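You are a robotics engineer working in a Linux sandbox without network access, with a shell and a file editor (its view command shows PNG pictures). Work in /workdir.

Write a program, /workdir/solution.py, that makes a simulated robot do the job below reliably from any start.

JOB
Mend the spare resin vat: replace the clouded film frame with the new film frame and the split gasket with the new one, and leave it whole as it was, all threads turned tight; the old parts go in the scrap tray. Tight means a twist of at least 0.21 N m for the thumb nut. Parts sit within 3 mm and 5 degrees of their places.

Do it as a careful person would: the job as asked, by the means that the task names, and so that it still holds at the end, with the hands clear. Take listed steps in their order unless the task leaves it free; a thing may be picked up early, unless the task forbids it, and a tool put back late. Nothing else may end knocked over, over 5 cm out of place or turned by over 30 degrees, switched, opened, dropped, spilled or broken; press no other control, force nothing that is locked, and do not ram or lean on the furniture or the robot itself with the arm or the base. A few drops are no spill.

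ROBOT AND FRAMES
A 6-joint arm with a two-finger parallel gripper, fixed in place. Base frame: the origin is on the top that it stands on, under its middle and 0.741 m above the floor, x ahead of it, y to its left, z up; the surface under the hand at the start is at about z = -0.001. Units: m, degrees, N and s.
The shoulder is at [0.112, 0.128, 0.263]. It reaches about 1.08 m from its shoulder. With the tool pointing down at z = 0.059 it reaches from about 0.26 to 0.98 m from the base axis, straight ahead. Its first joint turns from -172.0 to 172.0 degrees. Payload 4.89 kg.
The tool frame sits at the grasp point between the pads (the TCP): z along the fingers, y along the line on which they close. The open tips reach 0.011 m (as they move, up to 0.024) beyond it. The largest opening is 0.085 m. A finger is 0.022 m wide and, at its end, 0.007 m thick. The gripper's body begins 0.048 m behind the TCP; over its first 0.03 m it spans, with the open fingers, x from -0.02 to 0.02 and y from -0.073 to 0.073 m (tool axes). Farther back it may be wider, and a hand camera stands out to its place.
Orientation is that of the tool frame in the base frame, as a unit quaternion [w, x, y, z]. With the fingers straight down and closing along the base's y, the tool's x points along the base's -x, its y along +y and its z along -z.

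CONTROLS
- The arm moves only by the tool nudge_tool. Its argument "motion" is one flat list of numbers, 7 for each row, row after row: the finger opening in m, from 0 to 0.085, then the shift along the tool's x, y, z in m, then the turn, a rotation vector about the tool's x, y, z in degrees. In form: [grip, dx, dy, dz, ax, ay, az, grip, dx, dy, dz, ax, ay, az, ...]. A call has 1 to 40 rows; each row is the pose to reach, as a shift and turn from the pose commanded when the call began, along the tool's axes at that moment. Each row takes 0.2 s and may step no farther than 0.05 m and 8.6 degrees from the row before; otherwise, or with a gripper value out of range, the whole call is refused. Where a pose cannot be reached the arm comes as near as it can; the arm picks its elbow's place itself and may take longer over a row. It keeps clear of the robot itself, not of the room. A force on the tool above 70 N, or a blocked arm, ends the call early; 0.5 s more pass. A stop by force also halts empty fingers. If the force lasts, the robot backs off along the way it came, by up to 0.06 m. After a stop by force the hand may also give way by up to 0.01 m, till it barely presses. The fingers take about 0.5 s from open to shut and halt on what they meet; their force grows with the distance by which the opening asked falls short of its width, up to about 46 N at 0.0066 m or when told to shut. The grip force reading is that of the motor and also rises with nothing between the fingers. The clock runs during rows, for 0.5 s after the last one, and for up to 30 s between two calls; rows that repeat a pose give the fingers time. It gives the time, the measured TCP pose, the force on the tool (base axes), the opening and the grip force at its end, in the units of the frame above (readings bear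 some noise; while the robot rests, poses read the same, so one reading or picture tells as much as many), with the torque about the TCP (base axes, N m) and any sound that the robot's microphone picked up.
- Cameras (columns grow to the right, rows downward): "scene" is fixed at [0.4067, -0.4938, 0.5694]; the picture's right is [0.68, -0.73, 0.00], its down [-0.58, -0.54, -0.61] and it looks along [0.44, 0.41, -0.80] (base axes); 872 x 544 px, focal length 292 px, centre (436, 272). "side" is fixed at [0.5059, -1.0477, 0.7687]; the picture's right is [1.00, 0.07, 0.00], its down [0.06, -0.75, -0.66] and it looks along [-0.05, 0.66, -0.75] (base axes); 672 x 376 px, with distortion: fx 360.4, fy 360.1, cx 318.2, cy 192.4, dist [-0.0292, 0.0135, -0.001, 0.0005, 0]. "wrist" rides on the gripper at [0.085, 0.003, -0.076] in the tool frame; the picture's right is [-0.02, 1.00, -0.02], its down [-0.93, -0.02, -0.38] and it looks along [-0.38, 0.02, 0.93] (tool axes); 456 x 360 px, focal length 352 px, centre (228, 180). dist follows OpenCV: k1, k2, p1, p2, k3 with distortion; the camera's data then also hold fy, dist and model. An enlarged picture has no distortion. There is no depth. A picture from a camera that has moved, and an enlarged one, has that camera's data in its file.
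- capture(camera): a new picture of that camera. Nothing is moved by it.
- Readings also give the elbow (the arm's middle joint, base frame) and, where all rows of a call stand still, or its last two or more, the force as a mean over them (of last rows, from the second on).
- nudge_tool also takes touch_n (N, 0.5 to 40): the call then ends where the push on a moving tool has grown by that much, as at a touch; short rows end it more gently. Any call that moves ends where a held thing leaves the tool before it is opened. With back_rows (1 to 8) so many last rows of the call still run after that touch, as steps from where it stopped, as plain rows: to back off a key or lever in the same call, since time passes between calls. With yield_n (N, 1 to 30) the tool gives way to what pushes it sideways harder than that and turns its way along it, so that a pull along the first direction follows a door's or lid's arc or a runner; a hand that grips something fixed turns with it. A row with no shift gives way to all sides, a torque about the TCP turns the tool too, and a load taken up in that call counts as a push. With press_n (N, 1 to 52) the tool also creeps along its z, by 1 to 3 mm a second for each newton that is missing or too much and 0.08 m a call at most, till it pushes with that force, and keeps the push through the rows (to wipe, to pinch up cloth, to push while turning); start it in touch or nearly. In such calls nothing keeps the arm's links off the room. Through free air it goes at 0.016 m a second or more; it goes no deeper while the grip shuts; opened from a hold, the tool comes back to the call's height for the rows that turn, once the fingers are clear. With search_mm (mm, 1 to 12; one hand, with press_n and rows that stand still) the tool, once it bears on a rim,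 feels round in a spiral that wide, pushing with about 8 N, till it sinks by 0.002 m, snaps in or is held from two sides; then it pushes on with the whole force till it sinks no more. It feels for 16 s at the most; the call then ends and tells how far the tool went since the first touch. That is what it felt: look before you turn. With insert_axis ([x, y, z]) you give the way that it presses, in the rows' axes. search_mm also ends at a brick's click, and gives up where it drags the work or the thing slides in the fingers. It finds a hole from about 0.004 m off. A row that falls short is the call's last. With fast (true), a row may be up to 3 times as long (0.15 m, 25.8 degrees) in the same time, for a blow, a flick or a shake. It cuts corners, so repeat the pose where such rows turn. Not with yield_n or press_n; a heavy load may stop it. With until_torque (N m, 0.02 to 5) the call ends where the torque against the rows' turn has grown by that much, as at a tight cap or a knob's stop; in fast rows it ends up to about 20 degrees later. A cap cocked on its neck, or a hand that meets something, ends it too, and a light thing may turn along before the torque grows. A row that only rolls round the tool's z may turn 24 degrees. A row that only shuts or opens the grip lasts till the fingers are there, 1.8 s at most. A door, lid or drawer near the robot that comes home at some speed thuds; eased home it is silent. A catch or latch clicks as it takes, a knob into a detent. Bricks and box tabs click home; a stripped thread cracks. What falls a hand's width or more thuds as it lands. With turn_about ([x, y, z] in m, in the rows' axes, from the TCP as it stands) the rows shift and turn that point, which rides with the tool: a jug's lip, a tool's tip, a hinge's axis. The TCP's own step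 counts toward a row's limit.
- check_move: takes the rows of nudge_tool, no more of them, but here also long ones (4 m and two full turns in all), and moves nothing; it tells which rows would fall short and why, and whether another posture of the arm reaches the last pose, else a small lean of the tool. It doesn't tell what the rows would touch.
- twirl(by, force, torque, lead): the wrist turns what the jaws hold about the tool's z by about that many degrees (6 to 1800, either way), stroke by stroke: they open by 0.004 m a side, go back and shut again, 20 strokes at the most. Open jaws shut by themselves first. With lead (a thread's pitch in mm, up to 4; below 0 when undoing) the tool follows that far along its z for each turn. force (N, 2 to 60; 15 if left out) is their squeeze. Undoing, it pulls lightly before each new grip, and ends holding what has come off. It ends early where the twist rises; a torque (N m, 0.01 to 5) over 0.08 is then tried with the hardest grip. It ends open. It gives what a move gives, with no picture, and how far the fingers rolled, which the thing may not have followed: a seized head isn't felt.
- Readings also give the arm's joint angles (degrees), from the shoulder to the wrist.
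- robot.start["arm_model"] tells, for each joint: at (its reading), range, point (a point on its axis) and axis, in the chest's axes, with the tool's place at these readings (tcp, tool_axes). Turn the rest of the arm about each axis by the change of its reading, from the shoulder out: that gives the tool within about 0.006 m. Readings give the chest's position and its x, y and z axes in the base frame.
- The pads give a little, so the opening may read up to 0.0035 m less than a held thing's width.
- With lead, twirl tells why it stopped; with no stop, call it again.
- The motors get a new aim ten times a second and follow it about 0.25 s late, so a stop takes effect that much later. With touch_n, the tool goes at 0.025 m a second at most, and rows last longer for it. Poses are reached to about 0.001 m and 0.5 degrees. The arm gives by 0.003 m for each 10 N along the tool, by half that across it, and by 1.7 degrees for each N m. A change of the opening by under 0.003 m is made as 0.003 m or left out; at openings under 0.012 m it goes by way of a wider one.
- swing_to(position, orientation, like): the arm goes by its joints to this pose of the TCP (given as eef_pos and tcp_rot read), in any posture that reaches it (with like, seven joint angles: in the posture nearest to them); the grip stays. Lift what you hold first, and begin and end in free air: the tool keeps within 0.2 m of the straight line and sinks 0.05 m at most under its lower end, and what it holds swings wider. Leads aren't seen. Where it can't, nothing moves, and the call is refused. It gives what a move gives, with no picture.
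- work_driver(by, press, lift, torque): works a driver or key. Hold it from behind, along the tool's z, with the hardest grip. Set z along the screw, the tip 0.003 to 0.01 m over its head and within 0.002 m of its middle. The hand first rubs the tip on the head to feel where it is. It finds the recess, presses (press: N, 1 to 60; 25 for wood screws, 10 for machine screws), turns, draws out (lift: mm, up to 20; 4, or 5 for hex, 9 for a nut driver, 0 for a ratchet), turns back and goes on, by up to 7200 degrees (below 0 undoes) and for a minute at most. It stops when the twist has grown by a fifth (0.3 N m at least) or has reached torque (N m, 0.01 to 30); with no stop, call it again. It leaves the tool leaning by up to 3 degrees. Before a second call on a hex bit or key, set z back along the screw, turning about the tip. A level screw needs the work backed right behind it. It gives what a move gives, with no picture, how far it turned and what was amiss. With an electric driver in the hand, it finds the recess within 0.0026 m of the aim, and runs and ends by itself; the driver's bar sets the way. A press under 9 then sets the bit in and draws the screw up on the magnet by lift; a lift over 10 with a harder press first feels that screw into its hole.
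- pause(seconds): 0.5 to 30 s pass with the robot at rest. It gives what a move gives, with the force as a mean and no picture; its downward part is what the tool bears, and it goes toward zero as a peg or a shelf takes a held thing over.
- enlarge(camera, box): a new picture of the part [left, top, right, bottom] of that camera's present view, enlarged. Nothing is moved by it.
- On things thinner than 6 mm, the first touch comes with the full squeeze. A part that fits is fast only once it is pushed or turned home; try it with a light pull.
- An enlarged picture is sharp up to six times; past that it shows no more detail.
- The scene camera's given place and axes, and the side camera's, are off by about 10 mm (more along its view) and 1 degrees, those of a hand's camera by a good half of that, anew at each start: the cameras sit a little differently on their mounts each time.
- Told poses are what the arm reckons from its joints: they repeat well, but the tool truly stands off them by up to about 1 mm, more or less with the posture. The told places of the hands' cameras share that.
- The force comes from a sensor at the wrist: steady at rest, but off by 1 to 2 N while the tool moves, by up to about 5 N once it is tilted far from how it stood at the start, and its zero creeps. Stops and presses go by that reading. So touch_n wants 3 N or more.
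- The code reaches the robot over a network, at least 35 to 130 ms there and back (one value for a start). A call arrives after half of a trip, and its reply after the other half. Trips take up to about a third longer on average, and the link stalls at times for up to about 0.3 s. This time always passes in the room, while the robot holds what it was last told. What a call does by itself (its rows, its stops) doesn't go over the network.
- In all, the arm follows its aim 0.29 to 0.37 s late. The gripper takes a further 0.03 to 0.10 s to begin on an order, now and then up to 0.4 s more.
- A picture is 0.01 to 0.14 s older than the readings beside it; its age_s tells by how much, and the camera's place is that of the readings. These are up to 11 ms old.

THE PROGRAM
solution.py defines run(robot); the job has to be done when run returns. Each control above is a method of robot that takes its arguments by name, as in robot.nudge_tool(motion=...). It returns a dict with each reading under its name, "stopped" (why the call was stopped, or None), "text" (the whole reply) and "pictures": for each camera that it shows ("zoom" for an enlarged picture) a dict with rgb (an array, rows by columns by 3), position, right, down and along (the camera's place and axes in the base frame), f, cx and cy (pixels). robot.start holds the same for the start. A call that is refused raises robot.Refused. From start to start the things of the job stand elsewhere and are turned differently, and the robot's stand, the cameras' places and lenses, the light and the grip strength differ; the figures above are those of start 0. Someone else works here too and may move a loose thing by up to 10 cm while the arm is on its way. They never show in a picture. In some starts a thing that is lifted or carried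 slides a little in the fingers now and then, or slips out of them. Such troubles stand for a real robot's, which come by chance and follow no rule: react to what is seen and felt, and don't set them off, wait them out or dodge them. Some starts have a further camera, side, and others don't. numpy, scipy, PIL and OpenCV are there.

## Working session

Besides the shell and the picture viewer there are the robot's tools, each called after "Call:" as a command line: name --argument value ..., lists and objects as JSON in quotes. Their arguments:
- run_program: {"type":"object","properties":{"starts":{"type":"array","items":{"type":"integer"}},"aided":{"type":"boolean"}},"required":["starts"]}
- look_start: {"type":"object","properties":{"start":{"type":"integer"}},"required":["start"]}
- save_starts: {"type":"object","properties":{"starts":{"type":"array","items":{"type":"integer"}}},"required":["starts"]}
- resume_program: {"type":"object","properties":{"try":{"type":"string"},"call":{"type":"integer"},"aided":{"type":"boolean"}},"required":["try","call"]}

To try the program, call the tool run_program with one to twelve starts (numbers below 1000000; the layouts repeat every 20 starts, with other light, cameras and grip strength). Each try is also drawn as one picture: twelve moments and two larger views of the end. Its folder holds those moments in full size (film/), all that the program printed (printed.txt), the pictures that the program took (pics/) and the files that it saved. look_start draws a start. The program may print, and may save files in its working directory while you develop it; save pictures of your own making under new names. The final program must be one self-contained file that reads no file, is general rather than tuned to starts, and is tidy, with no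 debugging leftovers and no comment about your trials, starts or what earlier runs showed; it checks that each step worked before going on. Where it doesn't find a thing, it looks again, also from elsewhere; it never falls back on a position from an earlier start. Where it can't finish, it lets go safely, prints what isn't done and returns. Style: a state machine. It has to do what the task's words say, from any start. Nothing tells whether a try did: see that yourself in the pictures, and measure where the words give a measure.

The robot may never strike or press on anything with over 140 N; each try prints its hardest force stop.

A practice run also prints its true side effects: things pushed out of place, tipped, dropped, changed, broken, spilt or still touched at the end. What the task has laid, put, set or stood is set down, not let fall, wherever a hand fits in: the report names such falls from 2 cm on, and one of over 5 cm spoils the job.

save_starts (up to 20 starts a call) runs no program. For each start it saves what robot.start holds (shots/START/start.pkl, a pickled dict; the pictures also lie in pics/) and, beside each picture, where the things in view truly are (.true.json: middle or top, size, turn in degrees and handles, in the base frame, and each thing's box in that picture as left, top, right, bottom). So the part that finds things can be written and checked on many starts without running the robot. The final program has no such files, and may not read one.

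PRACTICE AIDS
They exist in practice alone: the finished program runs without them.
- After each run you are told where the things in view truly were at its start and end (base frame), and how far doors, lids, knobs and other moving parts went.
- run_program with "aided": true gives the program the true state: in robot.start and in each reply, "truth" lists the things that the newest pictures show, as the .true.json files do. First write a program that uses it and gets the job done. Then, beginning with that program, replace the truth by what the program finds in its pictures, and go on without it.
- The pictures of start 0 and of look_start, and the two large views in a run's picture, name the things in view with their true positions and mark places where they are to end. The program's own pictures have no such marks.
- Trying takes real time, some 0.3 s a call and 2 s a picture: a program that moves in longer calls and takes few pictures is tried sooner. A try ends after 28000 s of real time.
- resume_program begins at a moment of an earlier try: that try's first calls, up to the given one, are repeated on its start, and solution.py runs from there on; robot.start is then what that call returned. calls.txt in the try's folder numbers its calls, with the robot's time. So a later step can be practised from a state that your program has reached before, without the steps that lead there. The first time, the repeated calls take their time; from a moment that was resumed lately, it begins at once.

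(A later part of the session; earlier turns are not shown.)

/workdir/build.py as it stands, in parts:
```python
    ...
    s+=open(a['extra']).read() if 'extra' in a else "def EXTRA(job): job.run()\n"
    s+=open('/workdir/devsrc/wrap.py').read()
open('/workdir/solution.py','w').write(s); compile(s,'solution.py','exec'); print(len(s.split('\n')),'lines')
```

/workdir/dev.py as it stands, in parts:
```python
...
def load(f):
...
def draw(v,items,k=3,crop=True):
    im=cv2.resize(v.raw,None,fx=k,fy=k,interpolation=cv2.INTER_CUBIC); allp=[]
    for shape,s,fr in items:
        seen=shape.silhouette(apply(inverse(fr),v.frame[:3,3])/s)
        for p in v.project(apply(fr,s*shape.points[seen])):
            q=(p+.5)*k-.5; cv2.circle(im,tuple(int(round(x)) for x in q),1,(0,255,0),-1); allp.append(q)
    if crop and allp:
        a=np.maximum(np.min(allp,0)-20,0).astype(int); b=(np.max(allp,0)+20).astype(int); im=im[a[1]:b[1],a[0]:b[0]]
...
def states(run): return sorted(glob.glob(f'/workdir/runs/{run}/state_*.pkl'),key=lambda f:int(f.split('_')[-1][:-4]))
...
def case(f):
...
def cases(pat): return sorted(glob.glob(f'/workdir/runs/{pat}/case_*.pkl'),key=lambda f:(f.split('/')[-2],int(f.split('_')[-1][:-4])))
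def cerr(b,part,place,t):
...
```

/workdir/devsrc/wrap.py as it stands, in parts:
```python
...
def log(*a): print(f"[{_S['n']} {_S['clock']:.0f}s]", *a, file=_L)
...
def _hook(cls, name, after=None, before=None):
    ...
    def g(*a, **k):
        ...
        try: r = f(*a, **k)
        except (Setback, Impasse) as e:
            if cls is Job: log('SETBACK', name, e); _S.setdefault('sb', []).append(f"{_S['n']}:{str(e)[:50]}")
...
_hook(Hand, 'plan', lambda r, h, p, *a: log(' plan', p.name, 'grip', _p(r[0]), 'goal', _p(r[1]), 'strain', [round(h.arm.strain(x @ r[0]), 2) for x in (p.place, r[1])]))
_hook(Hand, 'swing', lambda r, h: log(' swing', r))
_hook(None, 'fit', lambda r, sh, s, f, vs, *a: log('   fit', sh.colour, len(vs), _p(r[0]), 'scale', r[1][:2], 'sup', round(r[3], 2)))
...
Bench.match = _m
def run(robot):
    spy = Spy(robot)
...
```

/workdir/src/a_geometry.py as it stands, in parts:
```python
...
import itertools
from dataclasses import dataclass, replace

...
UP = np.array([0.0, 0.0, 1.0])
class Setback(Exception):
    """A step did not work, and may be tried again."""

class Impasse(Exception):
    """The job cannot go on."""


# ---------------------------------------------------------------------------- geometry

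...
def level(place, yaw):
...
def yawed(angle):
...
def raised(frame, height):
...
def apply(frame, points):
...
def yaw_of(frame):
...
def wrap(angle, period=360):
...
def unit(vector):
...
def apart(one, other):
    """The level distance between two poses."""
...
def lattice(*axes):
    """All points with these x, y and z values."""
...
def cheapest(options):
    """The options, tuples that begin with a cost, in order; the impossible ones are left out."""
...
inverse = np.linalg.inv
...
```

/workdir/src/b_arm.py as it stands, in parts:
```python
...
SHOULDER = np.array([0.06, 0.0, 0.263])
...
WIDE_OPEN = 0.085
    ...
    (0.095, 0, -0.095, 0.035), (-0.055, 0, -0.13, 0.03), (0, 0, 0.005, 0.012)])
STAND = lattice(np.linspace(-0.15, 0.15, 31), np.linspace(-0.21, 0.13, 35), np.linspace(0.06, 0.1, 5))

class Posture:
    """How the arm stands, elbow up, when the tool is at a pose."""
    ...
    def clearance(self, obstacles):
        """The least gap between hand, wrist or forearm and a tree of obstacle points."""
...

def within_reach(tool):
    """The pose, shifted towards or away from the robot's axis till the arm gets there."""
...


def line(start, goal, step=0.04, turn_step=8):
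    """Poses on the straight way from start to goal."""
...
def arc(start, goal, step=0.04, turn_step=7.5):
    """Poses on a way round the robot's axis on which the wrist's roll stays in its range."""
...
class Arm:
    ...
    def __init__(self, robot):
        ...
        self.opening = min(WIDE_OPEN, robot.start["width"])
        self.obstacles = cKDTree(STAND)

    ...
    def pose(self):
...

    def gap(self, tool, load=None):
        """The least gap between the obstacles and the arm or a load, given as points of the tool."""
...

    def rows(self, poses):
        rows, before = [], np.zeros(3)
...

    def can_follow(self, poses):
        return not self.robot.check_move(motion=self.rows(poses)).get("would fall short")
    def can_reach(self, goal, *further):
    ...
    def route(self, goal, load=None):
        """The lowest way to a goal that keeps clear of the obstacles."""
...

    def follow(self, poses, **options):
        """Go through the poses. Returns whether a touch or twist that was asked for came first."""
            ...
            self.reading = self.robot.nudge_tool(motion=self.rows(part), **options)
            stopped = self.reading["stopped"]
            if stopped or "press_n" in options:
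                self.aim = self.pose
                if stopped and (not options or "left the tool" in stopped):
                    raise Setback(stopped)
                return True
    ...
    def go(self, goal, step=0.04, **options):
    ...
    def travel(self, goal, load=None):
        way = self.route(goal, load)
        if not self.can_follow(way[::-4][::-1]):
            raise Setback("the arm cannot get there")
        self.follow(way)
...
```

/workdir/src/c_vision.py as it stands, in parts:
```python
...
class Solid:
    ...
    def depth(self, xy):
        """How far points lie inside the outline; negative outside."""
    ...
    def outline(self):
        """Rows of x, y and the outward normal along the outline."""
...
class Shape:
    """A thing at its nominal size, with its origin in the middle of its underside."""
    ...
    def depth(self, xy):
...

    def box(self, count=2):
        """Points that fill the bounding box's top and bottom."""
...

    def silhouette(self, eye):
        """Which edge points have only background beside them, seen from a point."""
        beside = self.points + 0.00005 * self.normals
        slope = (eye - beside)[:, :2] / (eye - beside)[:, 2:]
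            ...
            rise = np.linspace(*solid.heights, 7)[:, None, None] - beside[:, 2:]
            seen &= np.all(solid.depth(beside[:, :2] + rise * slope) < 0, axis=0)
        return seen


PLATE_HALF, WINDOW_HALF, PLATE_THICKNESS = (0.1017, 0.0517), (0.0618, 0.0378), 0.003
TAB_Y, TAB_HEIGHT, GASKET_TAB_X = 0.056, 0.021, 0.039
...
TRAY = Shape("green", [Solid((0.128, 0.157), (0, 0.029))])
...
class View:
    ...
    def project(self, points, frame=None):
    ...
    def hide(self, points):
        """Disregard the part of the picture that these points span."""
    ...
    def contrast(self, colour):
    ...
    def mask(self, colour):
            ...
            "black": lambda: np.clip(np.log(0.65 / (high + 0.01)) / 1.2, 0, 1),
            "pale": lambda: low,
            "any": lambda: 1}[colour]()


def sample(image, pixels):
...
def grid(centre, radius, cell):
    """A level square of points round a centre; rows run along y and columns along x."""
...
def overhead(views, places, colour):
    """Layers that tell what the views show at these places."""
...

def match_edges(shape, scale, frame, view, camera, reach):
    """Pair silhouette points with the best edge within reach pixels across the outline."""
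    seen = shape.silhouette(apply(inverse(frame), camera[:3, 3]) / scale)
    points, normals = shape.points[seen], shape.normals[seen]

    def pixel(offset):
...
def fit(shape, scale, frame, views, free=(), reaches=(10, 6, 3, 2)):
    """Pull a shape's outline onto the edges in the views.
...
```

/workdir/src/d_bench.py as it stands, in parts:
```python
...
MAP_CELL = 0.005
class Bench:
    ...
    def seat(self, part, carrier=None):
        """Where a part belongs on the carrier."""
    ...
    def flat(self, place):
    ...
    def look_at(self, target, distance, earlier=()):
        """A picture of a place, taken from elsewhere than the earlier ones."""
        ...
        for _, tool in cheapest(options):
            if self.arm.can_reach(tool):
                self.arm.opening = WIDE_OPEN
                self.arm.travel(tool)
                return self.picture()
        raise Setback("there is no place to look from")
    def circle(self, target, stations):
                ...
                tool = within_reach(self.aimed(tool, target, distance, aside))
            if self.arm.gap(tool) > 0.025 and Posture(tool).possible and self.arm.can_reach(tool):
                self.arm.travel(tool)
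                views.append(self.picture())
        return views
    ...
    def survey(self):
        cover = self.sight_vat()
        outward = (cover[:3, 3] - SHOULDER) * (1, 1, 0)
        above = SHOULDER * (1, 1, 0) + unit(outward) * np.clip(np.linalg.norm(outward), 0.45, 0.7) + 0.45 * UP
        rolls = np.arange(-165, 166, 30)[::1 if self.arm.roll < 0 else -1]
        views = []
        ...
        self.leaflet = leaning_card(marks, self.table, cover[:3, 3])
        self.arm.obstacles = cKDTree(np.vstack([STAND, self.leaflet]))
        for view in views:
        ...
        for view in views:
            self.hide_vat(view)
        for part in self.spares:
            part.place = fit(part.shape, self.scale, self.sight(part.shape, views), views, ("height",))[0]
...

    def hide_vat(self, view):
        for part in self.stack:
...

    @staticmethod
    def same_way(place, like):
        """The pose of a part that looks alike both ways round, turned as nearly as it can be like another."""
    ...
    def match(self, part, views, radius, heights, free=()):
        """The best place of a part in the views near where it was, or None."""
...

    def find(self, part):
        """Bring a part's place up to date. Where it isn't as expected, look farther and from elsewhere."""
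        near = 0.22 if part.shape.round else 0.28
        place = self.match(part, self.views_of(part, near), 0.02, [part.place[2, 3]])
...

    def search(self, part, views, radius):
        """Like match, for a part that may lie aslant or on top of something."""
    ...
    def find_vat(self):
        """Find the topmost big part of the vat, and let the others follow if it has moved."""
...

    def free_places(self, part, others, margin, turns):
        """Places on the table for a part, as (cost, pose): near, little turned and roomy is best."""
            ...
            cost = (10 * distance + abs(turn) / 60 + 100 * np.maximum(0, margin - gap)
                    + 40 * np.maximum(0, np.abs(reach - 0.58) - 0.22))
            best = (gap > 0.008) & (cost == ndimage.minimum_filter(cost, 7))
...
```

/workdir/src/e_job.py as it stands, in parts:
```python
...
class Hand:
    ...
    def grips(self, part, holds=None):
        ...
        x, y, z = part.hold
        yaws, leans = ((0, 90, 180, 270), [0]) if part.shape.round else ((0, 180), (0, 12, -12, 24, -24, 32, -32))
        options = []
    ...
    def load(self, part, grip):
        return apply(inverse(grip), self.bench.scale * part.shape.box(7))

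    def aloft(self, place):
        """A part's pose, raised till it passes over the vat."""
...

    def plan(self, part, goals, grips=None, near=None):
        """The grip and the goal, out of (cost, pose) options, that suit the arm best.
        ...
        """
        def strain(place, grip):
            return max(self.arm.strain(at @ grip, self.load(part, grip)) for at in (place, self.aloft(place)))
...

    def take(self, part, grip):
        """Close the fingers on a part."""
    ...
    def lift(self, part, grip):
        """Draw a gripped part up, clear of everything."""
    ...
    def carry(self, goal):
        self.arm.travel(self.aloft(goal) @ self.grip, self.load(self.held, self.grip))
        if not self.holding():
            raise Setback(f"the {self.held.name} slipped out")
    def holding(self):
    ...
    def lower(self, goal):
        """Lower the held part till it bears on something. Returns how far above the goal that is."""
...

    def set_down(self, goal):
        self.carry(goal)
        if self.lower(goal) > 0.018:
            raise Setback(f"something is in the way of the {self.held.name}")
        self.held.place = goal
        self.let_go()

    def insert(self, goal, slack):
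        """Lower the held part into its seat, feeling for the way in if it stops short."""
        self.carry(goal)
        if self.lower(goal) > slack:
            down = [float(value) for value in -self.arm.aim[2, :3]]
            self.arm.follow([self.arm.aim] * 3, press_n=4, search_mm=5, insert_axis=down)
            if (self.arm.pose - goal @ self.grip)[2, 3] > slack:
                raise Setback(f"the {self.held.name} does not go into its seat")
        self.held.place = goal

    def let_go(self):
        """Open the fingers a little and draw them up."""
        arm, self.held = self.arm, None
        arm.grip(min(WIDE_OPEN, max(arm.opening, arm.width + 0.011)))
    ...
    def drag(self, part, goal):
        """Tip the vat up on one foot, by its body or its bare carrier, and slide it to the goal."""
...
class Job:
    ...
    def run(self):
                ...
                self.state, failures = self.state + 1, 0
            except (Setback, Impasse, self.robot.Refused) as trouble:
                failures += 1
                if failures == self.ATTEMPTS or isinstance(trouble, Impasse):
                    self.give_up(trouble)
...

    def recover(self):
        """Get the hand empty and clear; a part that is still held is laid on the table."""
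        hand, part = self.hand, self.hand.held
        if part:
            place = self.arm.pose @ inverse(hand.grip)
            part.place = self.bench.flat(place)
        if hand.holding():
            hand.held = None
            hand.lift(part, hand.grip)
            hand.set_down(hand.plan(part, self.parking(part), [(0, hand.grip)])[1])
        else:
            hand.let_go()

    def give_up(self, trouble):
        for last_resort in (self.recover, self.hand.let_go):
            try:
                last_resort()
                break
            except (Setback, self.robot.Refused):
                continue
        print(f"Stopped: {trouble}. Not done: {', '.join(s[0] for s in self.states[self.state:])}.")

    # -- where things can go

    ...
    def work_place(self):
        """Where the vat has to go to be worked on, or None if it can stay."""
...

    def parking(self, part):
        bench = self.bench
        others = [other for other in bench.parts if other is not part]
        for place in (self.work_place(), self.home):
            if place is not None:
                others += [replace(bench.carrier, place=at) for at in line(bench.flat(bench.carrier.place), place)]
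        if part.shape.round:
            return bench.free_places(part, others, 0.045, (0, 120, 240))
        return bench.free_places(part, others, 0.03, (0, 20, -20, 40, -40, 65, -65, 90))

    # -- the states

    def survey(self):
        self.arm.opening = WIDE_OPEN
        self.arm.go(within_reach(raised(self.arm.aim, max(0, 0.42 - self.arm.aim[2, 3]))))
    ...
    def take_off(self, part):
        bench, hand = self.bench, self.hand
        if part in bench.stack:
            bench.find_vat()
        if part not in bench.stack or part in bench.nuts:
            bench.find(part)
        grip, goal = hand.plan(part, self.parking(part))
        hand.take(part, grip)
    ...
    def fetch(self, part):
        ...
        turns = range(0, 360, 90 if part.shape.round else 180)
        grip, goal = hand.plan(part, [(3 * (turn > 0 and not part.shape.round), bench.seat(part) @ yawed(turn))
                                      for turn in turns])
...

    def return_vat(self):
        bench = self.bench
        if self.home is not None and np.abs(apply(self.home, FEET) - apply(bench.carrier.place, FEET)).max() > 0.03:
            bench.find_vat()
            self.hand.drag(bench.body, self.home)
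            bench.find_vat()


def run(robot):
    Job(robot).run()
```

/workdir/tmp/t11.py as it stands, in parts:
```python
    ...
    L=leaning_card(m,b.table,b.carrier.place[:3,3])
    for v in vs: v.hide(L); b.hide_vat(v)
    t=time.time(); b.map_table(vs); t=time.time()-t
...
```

```bash
cd /workdir && python3 - <<'E'
s=open('src/c_vision.py').read()
s=s.replace('''    def silhouette(self, eye):
        """Which edge points have only background beside them, seen from a point."""
''','''    def edges(self, eye):
        """The edge points that stand out when seen from a point, and their normals."""
''')
s=s.replace('''            seen &= np.all(solid.depth(beside[:, :2] + rise * slope) < 0, axis=0)
        return seen
''','''            seen &= np.all(solid.depth(beside[:, :2] + rise * slope) < 0, axis=0)
        if self.colour == "black":
            seen |= (beside[:, 2] == self.face) & (self.depth(beside[:, :2]) < 0)
        return self.points[seen], self.normals[seen]
''')
s=s.replace('''def match_edges(shape, scale, frame, view, camera, reach):
    """Pair silhouette points with the best edge within reach pixels across the outline."""
    seen = shape.silhouette(apply(inverse(frame), camera[:3, 3]) / scale)
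    points, normals = shape.points[seen], shape.normals[seen]
''','''def settle(shape, scale, frame, views):
    """Out of the poses near this one, that at which most of the outline lies on edges."""
    shifts = grid(np.zeros(3), 0.016, 0.0015).reshape(-1, 1, 3)
    options = []
    for yaw in [0] if shape.round else range(-3, 4):
        score = 0
        for view in views:
            points, normals = shape.edges(apply(inverse(frame), view.frame[:3, 3]) / scale)
            inner, outer = [view.project(apply(frame @ yawed(yaw), scale * points + side * normals) + shifts)
                            for side in (-0.0012, 0.0012)]
            image = view.contrast(shape.colour)
            fall = (sample(image, inner) - sample(image, outer)) * sample(view.valid, inner)
            score += np.clip(np.abs(fall) if shape.colour == "grey" else fall, 0.015, 0.09).sum(axis=1)
        options.append((-score.max(), pose(shifts[score.argmax(), 0]) @ frame @ yawed(yaw)))
    return cheapest(options)[0][1]


def match_edges(shape, scale, frame, view, camera, reach):
    """Pair the shape's edge points with the best edge within reach pixels across the outline."""
    points, normals = shape.edges(apply(inverse(frame), camera[:3, 3]) / scale)
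''')
open('src/c_vision.py','w').write(s)
s=open('dev.py').read()
s=s.replace("seen=shape.silhouette(apply(inverse(fr),v.frame[:3,3])/s)","pts=shape.edges(apply(inverse(fr),v.frame[:3,3])/s)[0]").replace("s*shape.points[seen]","s*pts")
open('dev.py','w').write(s)
E
cat > tmp/t13.py <<'E'
from dev import *
rng=np.random.default_rng(0)
for f in cases('026*'):
    b,p,vs,c=case(f)
    if c['free'] or c['truth']['centre'][2]<-.1 or p.shape.round: continue
    if p is b.body:
      for n in b.nuts:
        if n in b.stack: vs[0].hide(apply(n.place,1.1*n.shape.points))
    good=[];bad=[0]; r0=fit(p.shape,b.scale,p.place,vs); t=time.time()
    for k in range(5):
        g=settle(p.shape,b.scale,p.place@level((*rng.uniform(-.01,.01,2),0),rng.uniform(-3,3)),vs)
        r=fit(p.shape,b.scale,g,vs,(),(4,3,2)); e=cerr(b,p,r[0],c['truth'])
        (good if np.hypot(*e[:2])<2.2 and abs(e[3])<1.2 else bad).append(r[3])
    print(f[14:],p.name,len(good),round(float(np.median(good or [0])),2),round(float(max(bad)),2),e,cerr(b,p,r0[0],c['truth']),round((time.time()-t)/5,2))
E
./py tmp/t13.py
```

```text
026_start10/case_81.pkl dust cover 5 1.0 0.0 [-0.4 -0.3 -0.8 -0.3] [-0.4 -0.3 -0.8 -0.3] 0.03
026_start10/case_99.pkl vat body 0 0.0 0.58 [-4.7  5.2 -0.3 -0.3] [-0.5 -0.1 -0.3 -0.3] 0.1
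026_start10/case_178.pkl vat body 5 0.73 0.0 [-0.5 -0.  -0.3  0.5] [-0.5 -0.  -0.3  0.5] 0.11
026_start10/case_266.pkl vat body 5 0.74 0.0 [-1.  -0.5 -0.3 -0. ] [-1.  -0.5 -0.3 -0. ] 0.1
026_start10/case_294.pkl split gasket 5 0.87 0.0 [-1.3 -0.3 -1.3 -0.2] [-1.2 -0.3 -1.3 -0.2] 0.06
026_start10/case_320.pkl clouded frame 5 0.91 0.0 [-1.1  0.2 -1.3 -0.2] [-1.1  0.2 -1.3 -0.2] 0.07
026_start10/case_340.pkl carrier 5 0.84 0.0 [-0.2 -1.8 -0.3 -0.1] [-0.2 -1.8 -0.3 -0.1] 0.06
026_start10/case_344.pkl new frame 5 0.86 0.0 [-0.4 -0.5 -0.3 -0.2] [-0.4 -0.5 -0.3 -0.2] 0.06
026_start10/case_362.pkl new frame 5 0.84 0.0 [-0.  -1.  -1.3 -0.2] [-0.  -1.  -1.3 -0.2] 0.06
026_start10/case_366.pkl new frame 5 0.83 0.0 [ 0.1 -0.9 -1.3 -0.2] [ 0.1 -0.9 -1.3 -0.2] 0.07
026_start10/case_370.pkl new gasket 5 0.94 0.0 [ 0.1 -0.3 -0.3 -0.2] [ 0.1 -0.3 -0.3 -0.2] 0.07
026_start10/case_395.pkl new frame 5 0.87 0.0 [ 0.1 -0.9 -1.3 -0.2] [ 0.1 -0.9 -1.3 -0.2] 0.07
026_start10/case_399.pkl new gasket 5 0.93 0.0 [-0.6 -0.5 -0.3 -0.1] [-0.6 -0.5 -0.3 -0.1] 0.07
026_start10/case_417.pkl new gasket 5 0.91 0.0 [-0.9  0.2 -1.3  0.2] [-0.9  0.2 -1.3  0.2] 0.07
026_start10/case_421.pkl new gasket 5 0.91 0.0 [-0.7  0.3 -1.3  0.3] [-0.7  0.3 -1.3  0.3] 0.07
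026_start10/case_453.pkl new gasket 5 0.9 0.0 [-0.7  0.4 -1.3  0.2] [-0.7  0.4 -1.3  0.2] 0.07
026_start10/case_485.pkl new gasket 5 0.91 0.0 [-0.8  0.3 -1.3  0.3] [-0.8  0.3 -1.3  0.3] 0.07
026_start10/case_517.pkl new gasket 5 0.92 0.0 [-0.7  0.2 -1.3  0.2] [-0.7  0.2 -1.3  0.2] 0.07
026_start10/case_549.pkl new gasket 5 0.91 0.0 [-0.7  0.4 -1.3  0.3] [-0.7  0.4 -1.3  0.3] 0.07
026_start11/case_82.pkl dust cover 5 1.0 0.0 [-0.2  0.4 -0.9  0.4] [-0.2  0.4 -0.8  0.4] 0.03
026_start11/case_100.pkl vat body 5 0.67 0.0 [ 0.1  0.4 -1.1 -0.5] [ 0.2  0.5 -0.9 -0.5] 0.1
026_start11/case_117.pkl vat body 5 0.6 0.0 [-0.1  1.2 -0.3  0.2] [-0.1  1.2 -0.3  0.2] 0.09
026_start11/case_121.pkl new frame 5 0.93 0.0 [0.3 0.5 0.2 0.3] [0.3 0.5 0.2 0.3] 0.07
026_start11/case_125.pkl vat body 5 0.64 0.0 [ 0.1  1.1 -0.3  0.2] [ 0.1  1.1 -0.3  0.2] 0.09
026_start11/case_196.pkl vat body 5 0.63 0.0 [-0.4  0.3 -0.3 -0.4] [-0.4  0.3 -0.3 -0.4] 0.1
026_start11/case_283.pkl vat body 5 0.6 0.0 [-0.4  0.4 -0.3 -0.4] [-0.4  0.4 -0.3 -0.4] 0.1
026_start13/case_81.pkl dust cover 5 1.0 0.0 [ 0.6 -0.3  0.4  0.4] [ 0.6 -0.3  0.4  0.4] 0.03
026_start13/case_99.pkl vat body 5 0.7 0.0 [0.8 0.1 0.  0.2] [0.8 0.1 0.  0.2] 0.09
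026_start13/case_178.pkl vat body 5 0.58 0.0 [-0.4 -1.5  0.   0.4] [-0.4 -1.5  0.   0.4] 0.1
026_start13/case_257.pkl vat body 5 0.6 0.0 [-0.1 -1.7  0.   0.5] [-0.1 -1.7  0.   0.5] 0.09
026_start13/case_285.pkl split gasket 5 0.88 0.0 [ 0.5 -0.7  0.1 -0.2] [ 0.5 -0.7  0.1 -0.2] 0.07
026_start3/case_81.pkl dust cover 5 1.0 0.0 [ 0.4  0.4 -1.1 -0.3] [ 0.4  0.4 -1.1 -0.3] 0.03
026_start3/case_99.pkl vat body 1 0.64 0.45 [-1.2  7.7 -1.1 -0.3] [ 0.   0.7 -1.1 -0.2] 0.1
026_start3/case_115.pkl vat body 3 0.61 0.42 [ 0.2  0.4 -0.5  0.1] [ 0.2  0.4 -0.5  0.1] 0.1
026_start3/case_119.pkl new frame 5 0.91 0.0 [ 0.  -0.5 -1.   0.4] [ 0.  -0.5 -1.   0.4] 0.07
026_start3/case_123.pkl vat body 0 0.0 0.41 [-0.9  7.8 -0.5  0. ] [ 0.2  0.6 -0.5  0.1] 0.1
026_start3/case_194.pkl vat body 5 0.62 0.0 [-0.4  0.1 -0.5 -0.2] [-0.4  0.1 -0.5 -0.2] 0.1
026_start3/case_274.pkl vat body 5 0.62 0.0 [ 0.5 -0.6 -0.5  0.4] [ 0.5 -0.6 -0.5  0.4] 0.1
```

```bash
cd /workdir && python3 - <<'E'
s=open('src/c_vision.py').read()
s=s[:s.index("def settle(")]+s[s.index("def match_edges("):]
open('src/c_vision.py','w').write(s)
s=open('src/d_bench.py').read()
old=s[s.index("    def hide_vat(self, view):"):s.index("    @staticmethod\n    def same_way")]
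s=s.replace(old,'''    def hide(self, view, parts):
        for part in parts:
            for solid in part.shape.solids:
                view.hide(apply(part.place, self.scale * Shape("", [solid]).points))

''')
s=s.replace("            self.hide_vat(view)\n","            self.hide(view, self.stack)\n")
old=s[s.index("        options = []\n        for _, guess in cheapest(guesses)[:4]:"):s.index("    def find(self, part):")]
s=s.replace(old,'''        starts = [part.place]
        for _, guess in cheapest(guesses)[:4]:
            guess = self.same_way(guess, part.place)
            if not free:
                guess = pose(guess[:3, 3] - part.place[:3, 3]) @ part.place @ yawed(
                    0 if part.shape.round else yaw_of(guess) - yaw_of(part.place))
            shifts = (0, 0.007, -0.007) if part is self.body else [0]
            starts += [guess @ pose(shift) for shift in lattice(shifts, shifts, [0])]
        place, _, _, support = max((fit(part.shape, self.scale, start, views, free) for start in starts),
                                   key=lambda result: result[3])
        return place if guesses and support > 0.45 else None

    def views_of(self, part, *distances):
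        views = []
        for distance in distances:
            views.append(self.look_at(raised(part.place, part.shape.face), distance, views))
            if part in self.spares:
                self.hide(views[-1], self.stack)
            if part is self.body:
                self.hide(views[-1], self.nuts)
        return views

''')
open('src/d_bench.py','w').write(s)
E
sed -i 's/b.hide_vat(v)/b.hide(v,b.stack)/' tmp/t11.py
cat > tmp/t13.py <<'E'
from dev import *
import sys
rng=np.random.default_rng(0)
for f in cases(sys.argv[1]):
    b,p,vs,c=case(f)
    if c['free'] or c['truth']['centre'][2]<-.1 or p is not b.body: continue
    b.hide(vs[0],b.nuts); P=p.place; out=[];t=time.time()
    for k in range(4):
        p.place=P@level((*rng.uniform(-.01,.01,2),0),rng.uniform(-3,3)) if k else P
        e=cerr(b,p,b.match(p,vs,c['radius'],c['heights']),c['truth']); out.append(None if e is None else e[[0,1,3]])
    print(f[14:],p.name,*out,round((time.time()-t)/4,2))
E
./py tmp/t13.py '026*'
```

```text
026_start10/case_99.pkl vat body [-0.5 -0.1 -0.3] [-0.5 -0.1 -0.3] [-4.8  5.2 -0.4] [-4.7  5.2 -0.3] 0.19
026_start10/case_178.pkl vat body [-0.5 -0.   0.5] [-0.5  0.   0.5] [-0.5  0.   0.5] [-0.5  0.   0.5] 0.19
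026_start10/case_266.pkl vat body [-1.  -0.5 -0. ] [-1.1 -0.4 -0. ] [-1.  -0.5 -0. ] [-1.  -0.5 -0. ] 0.19
026_start11/case_100.pkl vat body [ 0.2  0.4 -0.5] [ 0.2  0.6 -0.5] [ 0.1  0.4 -0.5] [ 0.2  0.4 -0.5] 0.2
026_start11/case_117.pkl vat body [-0.1  1.2  0.2] None [-0.1  1.2  0.2] [-0.1  1.2  0.2] 0.18
026_start11/case_125.pkl vat body [0.1 1.1 0.2] [0.1 1.1 0.2] None None 0.14
026_start11/case_196.pkl vat body [-0.4  0.3 -0.4] [-0.4  0.3 -0.4] [-0.4  0.3 -0.4] [-0.4  0.3 -0.4] 0.2
026_start11/case_283.pkl vat body [-0.4  0.4 -0.4] [-0.4  0.4 -0.4] [-0.4  0.4 -0.4] [-0.4  0.4 -0.4] 0.2
026_start13/case_99.pkl vat body [0.8 0.1 0.2] [0.8 0.1 0.3] [0.8 0.1 0.3] [0.8 0.1 0.3] 0.19
026_start13/case_178.pkl vat body [-0.4 -1.4  0.4] [-0.4 -1.5  0.4] [-0.4 -1.5  0.4] [-0.4 -1.5  0.4] 0.19
026_start13/case_257.pkl vat body [-0.1 -1.7  0.5] [-0.1 -1.7  0.4] [-0.1 -1.6  0.4] [-0.1 -1.6  0.5] 0.2
026_start3/case_99.pkl vat body [ 0.   0.7 -0.3] [ 0.   0.8 -0.3] None [ 0.   0.7 -0.3] 0.2
026_start3/case_115.pkl vat body [0.2 0.4 0.1] [0.2 0.4 0.1] [0.2 0.4 0.1] [0.2 0.4 0.1] 0.2
026_start3/case_123.pkl vat body [0.2 0.6 0.1] None [0.2 0.6 0.1] [0.2 0.6 0.1] 0.2
026_start3/case_194.pkl vat body [-0.3  0.1 -0.2] [-0.3  0.1 -0.2] [-0.4  0.2 -0.1] [-0.4  0.3 -0.2] 0.2
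026_start3/case_274.pkl vat body [ 0.4 -0.5  0.4] [ 0.4 -0.5  0.4] [ 0.4 -0.5  0.4] [ 0.4 -0.1  0.2] 0.21
```

```bash
cd /workdir && python3 - <<'E'
def sub(f,*pairs):
    s=open(f).read()
    for p in pairs:
        if len(p)==2:
            assert s.count(p[0])==1,(f,p[0],s.count(p[0])); s=s.replace(*p)
        else:
            a=s.index(p[0]); b=s.index(p[1],a); s=s[:a]+p[2]+s[b:]
    open(f,'w').write(s)
open('ed.py','w').write('''def sub(f,*pairs):
    f='/workdir/src/'+{'a':'a_geometry','b':'b_arm','c':'c_vision','d':'d_bench','e':'e_job'}[f]+'.py' if len(f)==1 else f
    s=open(f).read()
    for p in pairs:
        if len(p)==2:
            assert s.count(p[0])==1,(f,p[0],s.count(p[0])); s=s.replace(*p)
        else:
            a=s.index(p[0]); b=s.index(p[1],a); s=s[:a]+p[2]+s[b:]
    open(f,'w').write(s)
''')
from ed import sub
sub('a',('''class Impasse(Exception):
    """The job cannot go on."""


''',''))
sub('b',
("STAND = lattice(np.linspace(-0.15, 0.15, 31), np.linspace(-0.21, 0.13, 35), np.linspace(0.06, 0.1, 5))",
 "STAND = cKDTree(lattice(np.linspace(-0.15, 0.15, 31), np.linspace(-0.21, 0.13, 35), np.linspace(0.06, 0.1, 5)))"),
('''def within_reach(tool):''','''def line(''','''def outward(frame):
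    """The level direction from the robot's axis to a pose."""
    return unit((frame[:3, 3] - SHOULDER) * (1, 1, 0))


def within_reach(tool):
    """The pose, shifted towards or away from the robot's axis till the arm gets there."""
    for _ in range(30):
        posture = Posture(tool)
        if posture.stretch < 0.8 and posture.ahead > 0.13:
            break
        tool = pose(outward(tool) * (-0.01 if posture.stretch > 0.5 else 0.01)) @ tool
    return tool


'''),
("self.obstacles = cKDTree(STAND)","self.obstacles = STAND"),
("    def gap(self","    def rows(",'''    def gap(self, tool, load=None, obstacles=None):
        """The least gap between the obstacles and the arm or a load, given as points of the tool."""
        obstacles = obstacles or self.obstacles
        gap = Posture(tool).clearance(obstacles)
        return gap if load is None else min(gap, obstacles.query(apply(tool, load))[0].min())

    def strain(self, tool, load=None):
        """How unwelcome a pose is: zero when at ease, infinite when impossible."""
        posture = Posture(tool)
        if not posture.possible or self.gap(tool, load, STAND) < 0.004:
            return np.inf
        return (100 * max(0, 0.035 - self.gap(tool, load)) + max(0, abs(posture.roll) - 150) / 20
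                + 60 * max(0, posture.stretch - 0.785, 0.15 - posture.ahead))

'''),
("    def can_follow(","    def follow(",'''    def route(self, goal, load=None, further=()):
        """The lowest way to a goal that is clear and within reach, as are any further poses; or None."""
        wanted = min(0.03, self.gap(self.aim, load), self.gap(goal, load)) - 0.005
        options = []
        for height in (0, 0.2, 0.3, 0.4):
            first, last = [within_reach(raised(end, height - end[2, 3])) if end[2, 3] < height else end
                           for end in (self.aim, goal)]
            way = line(self.aim, first) + arc(first, last) + line(last, goal)
            if min(self.gap(tool, load, STAND) for tool in way) > min(0.004, wanted):
                options.append((max(0, wanted - min(self.gap(tool, load) for tool in way)), way))
        for _, way in cheapest(options):
            reply = self.robot.check_move(motion=self.rows(way[::-3][::-1] + list(further)))
            if not reply.get("would fall short"):
                return way
        return None

'''),
('''            stopped = self.reading["stopped"]
            if stopped or''','''            stopped = self.reading["stopped"]
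            if "out of reach" in self.reading["text"]:
                self.aim = self.pose
                raise Setback("the arm fell short")
            if stopped or'''),
("        if not self.can_follow(way[::-4][::-1]):\n","        if not way:\n"),
)
sub('c',('''            "pale": lambda: low,
''','''            "pale": lambda: low,
            "gaudy": lambda: high - low > 0.22,
'''))
sub('d',
('''            if self.arm.can_reach(tool):
                self.arm.opening = WIDE_OPEN
                self.arm.travel(tool)
''','''            way = self.arm.route(tool)
            if way:
                self.arm.opening = WIDE_OPEN
                self.arm.follow(way)
'''),
('''            if self.arm.gap(tool) > 0.025 and Posture(tool).possible and self.arm.can_reach(tool):
                self.arm.travel(tool)
''','''            way = self.arm.gap(tool) > 0.025 and Posture(tool).possible and self.arm.route(tool)
            if way:
                self.arm.follow(way)
'''),
('''        outward = (cover[:3, 3] - SHOULDER) * (1, 1, 0)
        above = SHOULDER * (1, 1, 0) + unit(outward) * np.clip(np.linalg.norm(outward), 0.45, 0.7) + 0.45 * UP
''','''        reach = np.clip(apart(cover, pose(SHOULDER)), 0.45, 0.7)
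        above = SHOULDER * (1, 1, 0) + reach * outward(cover) + 0.45 * UP
'''),
("np.vstack([STAND, self.leaflet])","np.vstack([STAND.data, self.leaflet])"),
("        near = 0.22 if part.shape.round else 0.28","    def search(",'''        expected, near = part.place, 0.22 if part.shape.round else 0.28
        place = self.match(part, self.views_of(part, near), 0.03, [expected[2, 3]])
        if place is not None and apart(place, expected) < 0.004:
            part.place = place
            return
        for distances, radius in (((0.42, 0.42), 0.16), ((0.55, 0.55, 0.55), 0.45)):
            place = self.search(part, self.views_of(part, *distances), radius)
            if place is not None:
                part.place = place
                place = self.search(part, self.views_of(part, near, near), 0.03)
            part.place = expected if place is None else place
            if place is not None:
                return
        raise Setback(f"the {part.name} is not to be seen")

'''),
("    def free_places(",'''    def check_room(self, place):
        """Look at a spot that should be bare, and take whatever has come there off the map."""
        view = self.look_at(place, 0.42)
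        self.hide(view, self.parts)
        strays = ndimage.binary_opening(overhead([view], self.map, "gaudy")[0] > 0.5, np.ones((3, 3)))
        self.open_table = MAP_CELL * ndimage.distance_transform_edt((self.open_table > 0) & ~strays)

    def free_places('''),
("+ 40 * np.maximum(0, np.abs(reach - 0.58) - 0.22))","+ 60 * np.maximum(0, np.abs(reach - 0.61) - 0.23))"),
)
sub('e',
("(0, 12, -12, 24, -24, 32, -32))","(0, 12, -12, 24, 32))"),
("self.bench.scale * part.shape.box(7))","self.bench.scale * part.shape.points[::3])"),
("    def plan(",'''    def way_down(self, part, goal):
        """The poses by which a part nears a place: from above, or sideways under the robot's stand."""
        hover = self.aloft(goal)
        if STAND.query(apply(hover, self.bench.scale * part.shape.points))[0].min() > 0.02:
            return [hover]
        aside = pose(0.07 * outward(goal))
        low = raised(goal, (STAND.mins[2] + self.bench.table + TRAY.height) / 2 - goal[2, 3])
        return [aside @ hover, aside @ low, low]

    def plan('''),
("        def strain(place, grip):","    def take(",'''        def strain(way, grip):
            return max(self.arm.strain(place @ grip, self.load(part, grip)) for place in way)

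        def feasible(way, grip):
            return self.arm.route(way[0] @ grip, further=[place @ grip for place in way[1:]])
        way_up = [self.aloft(part.place), part.place]
        grips = cheapest((cost + strain(way_up, grip), grip) for cost, grip in grips or self.grips(part))
        ways = [(cost, self.way_down(part, goal) + [goal]) for cost, goal in goals]
        options = [(cost + extra + strain(way, grip) + (0 if near is None else 40 * apart(way[-1] @ grip, near)),
                    grip, way) for cost, grip in grips for extra, way in ways]
        for _, grip, way in cheapest(options)[:12]:
            if (self.held or feasible(way_up, grip)) and feasible(way, grip):
                return grip, way[-1]
        raise Setback(f"there is no way to move the {part.name}")

'''),
('''        self.arm.travel(self.aloft(goal) @ self.grip, self.load(self.held, self.grip))
''','''        hover, *way = self.way_down(self.held, goal)
        self.arm.travel(hover @ self.grip, self.load(self.held, self.grip))
        for place in way:
            if self.arm.go(place @ self.grip, 0.005, touch_n=5):
                raise Setback(f"something is in the way of the {self.held.name}")
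'''),
("    def set_down(","    def let_go(",'''    def set_down(self, goal):
        self.carry(goal)
        if self.lower(goal) > 0.014:
            raise Setback(f"something is in the way of the {self.held.name}")
        self.held.place = goal
        self.let_go()

    def insert(self, goal, slack):
        """Lower the held part into its seat, feeling for the way in if it stops short."""
        self.carry(goal)
        for attempt in range(3):
            if attempt:
                down = [float(value) for value in -self.arm.aim[2, :3]]
                self.arm.follow([self.arm.aim] * 3, press_n=4, search_mm=5, insert_axis=down)
            if self.lower(goal) < slack:
                self.held.place = goal
                return
        raise Setback(f"the {self.held.name} does not go into its seat")

'''),
('''            except (Setback, Impasse, self.robot.Refused) as trouble:
                failures += 1
                if failures == self.ATTEMPTS or isinstance(trouble, Impasse):''','''            except (Setback, self.robot.Refused) as trouble:
                failures += 1
                if failures == self.ATTEMPTS:'''),
("    def recover(","    # -- where things can go",'''    def recover(self):
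        """Get the hand empty and clear; a part that is still held is laid elsewhere on the table."""
        hand, part = self.hand, self.hand.held
        if part:
            part.place = self.bench.flat(self.arm.pose @ inverse(hand.grip))
        if hand.holding():
            places = [option for option in self.parking(part) if apart(option[1], part.place) > 0.03]
            hand.lift(part, hand.grip)
            hand.set_down(hand.plan(part, places, [(0, hand.grip)])[1])
        else:
            hand.let_go()

    def give_up(self, trouble):
        with suppress(Setback, self.robot.Refused):
            self.recover()
        with suppress(Setback, self.robot.Refused):
            if self.hand.holding():
                self.hand.lower(self.bench.flat(self.arm.aim @ inverse(self.hand.grip)))
                self.hand.let_go()
        print(f"Stopped: {trouble}. Not done: {', '.join(s[0] for s in self.states[self.state:])}.")

'''),
("    def parking(","    # -- the states",'''    def parking(self, part):
        """Places on the table for a part that leave room for the vat's way and for its body."""
        bench = self.bench
        others = [other for other in bench.parts if other is not part]
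        for place in (self.work_place(), self.home if part is bench.cover else None):
            if place is not None:
                others += [replace(bench.carrier, place=at) for at in line(bench.flat(bench.carrier.place), place)]
        if part is not bench.body and bench.body in bench.stack and bench.spares:
            others += [replace(bench.body, place=place) for _, place in self.parking(bench.body)[:1]]
        if part.shape.round:
            return bench.free_places(part, others, 0.04, (0, 120, 240))
        return bench.free_places(part, others, 0.025, (0, 20, -20, 40, -40, 65, -65, 90))

'''),
('''        bench, hand = self.bench, self.hand
        if part in bench.stack:
            bench.find_vat()
''','''        bench, hand = self.bench, self.hand
        for _, place in self.parking(part)[:1]:
            bench.check_room(place)
        if part in bench.stack:
            bench.find_vat()
'''),
("(3 * (turn > 0 and not part.shape.round), bench.seat(part) @ yawed(turn))","(20 * (turn > 0 and part in (bench.body, bench.cover)), bench.seat(part) @ yawed(turn))"),
("    def return_vat(","def run(robot)",'''    def return_vat(self):
        bench = self.bench

        def at_home(place):
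            return apart(place, self.home) < 0.035 and abs(wrap(yaw_of(place) - yaw_of(self.home))) < 20
        if self.home is not None and not at_home(bench.carrier.place):
            bench.find_vat()
            self.hand.drag(bench.body, self.home)
            bench.find_vat()


'''),
)
sub('a',("from dataclasses","from contextlib import suppress\nfrom dataclasses"))
sub('c',("    def box(self","    def edges(",""))
sub('devsrc/wrap.py',("except (Setback, Impasse) as e","except Setback as e"),
("_hook(Hand, 'swing'","_hook(Hand, 'lower', lambda r, h, g: log(' lowered', h.held.name, round(r * 1000, 1)))\n_hook(Hand, 'swing'"))
E
python3 build.py
```

```text
1431 lines
```

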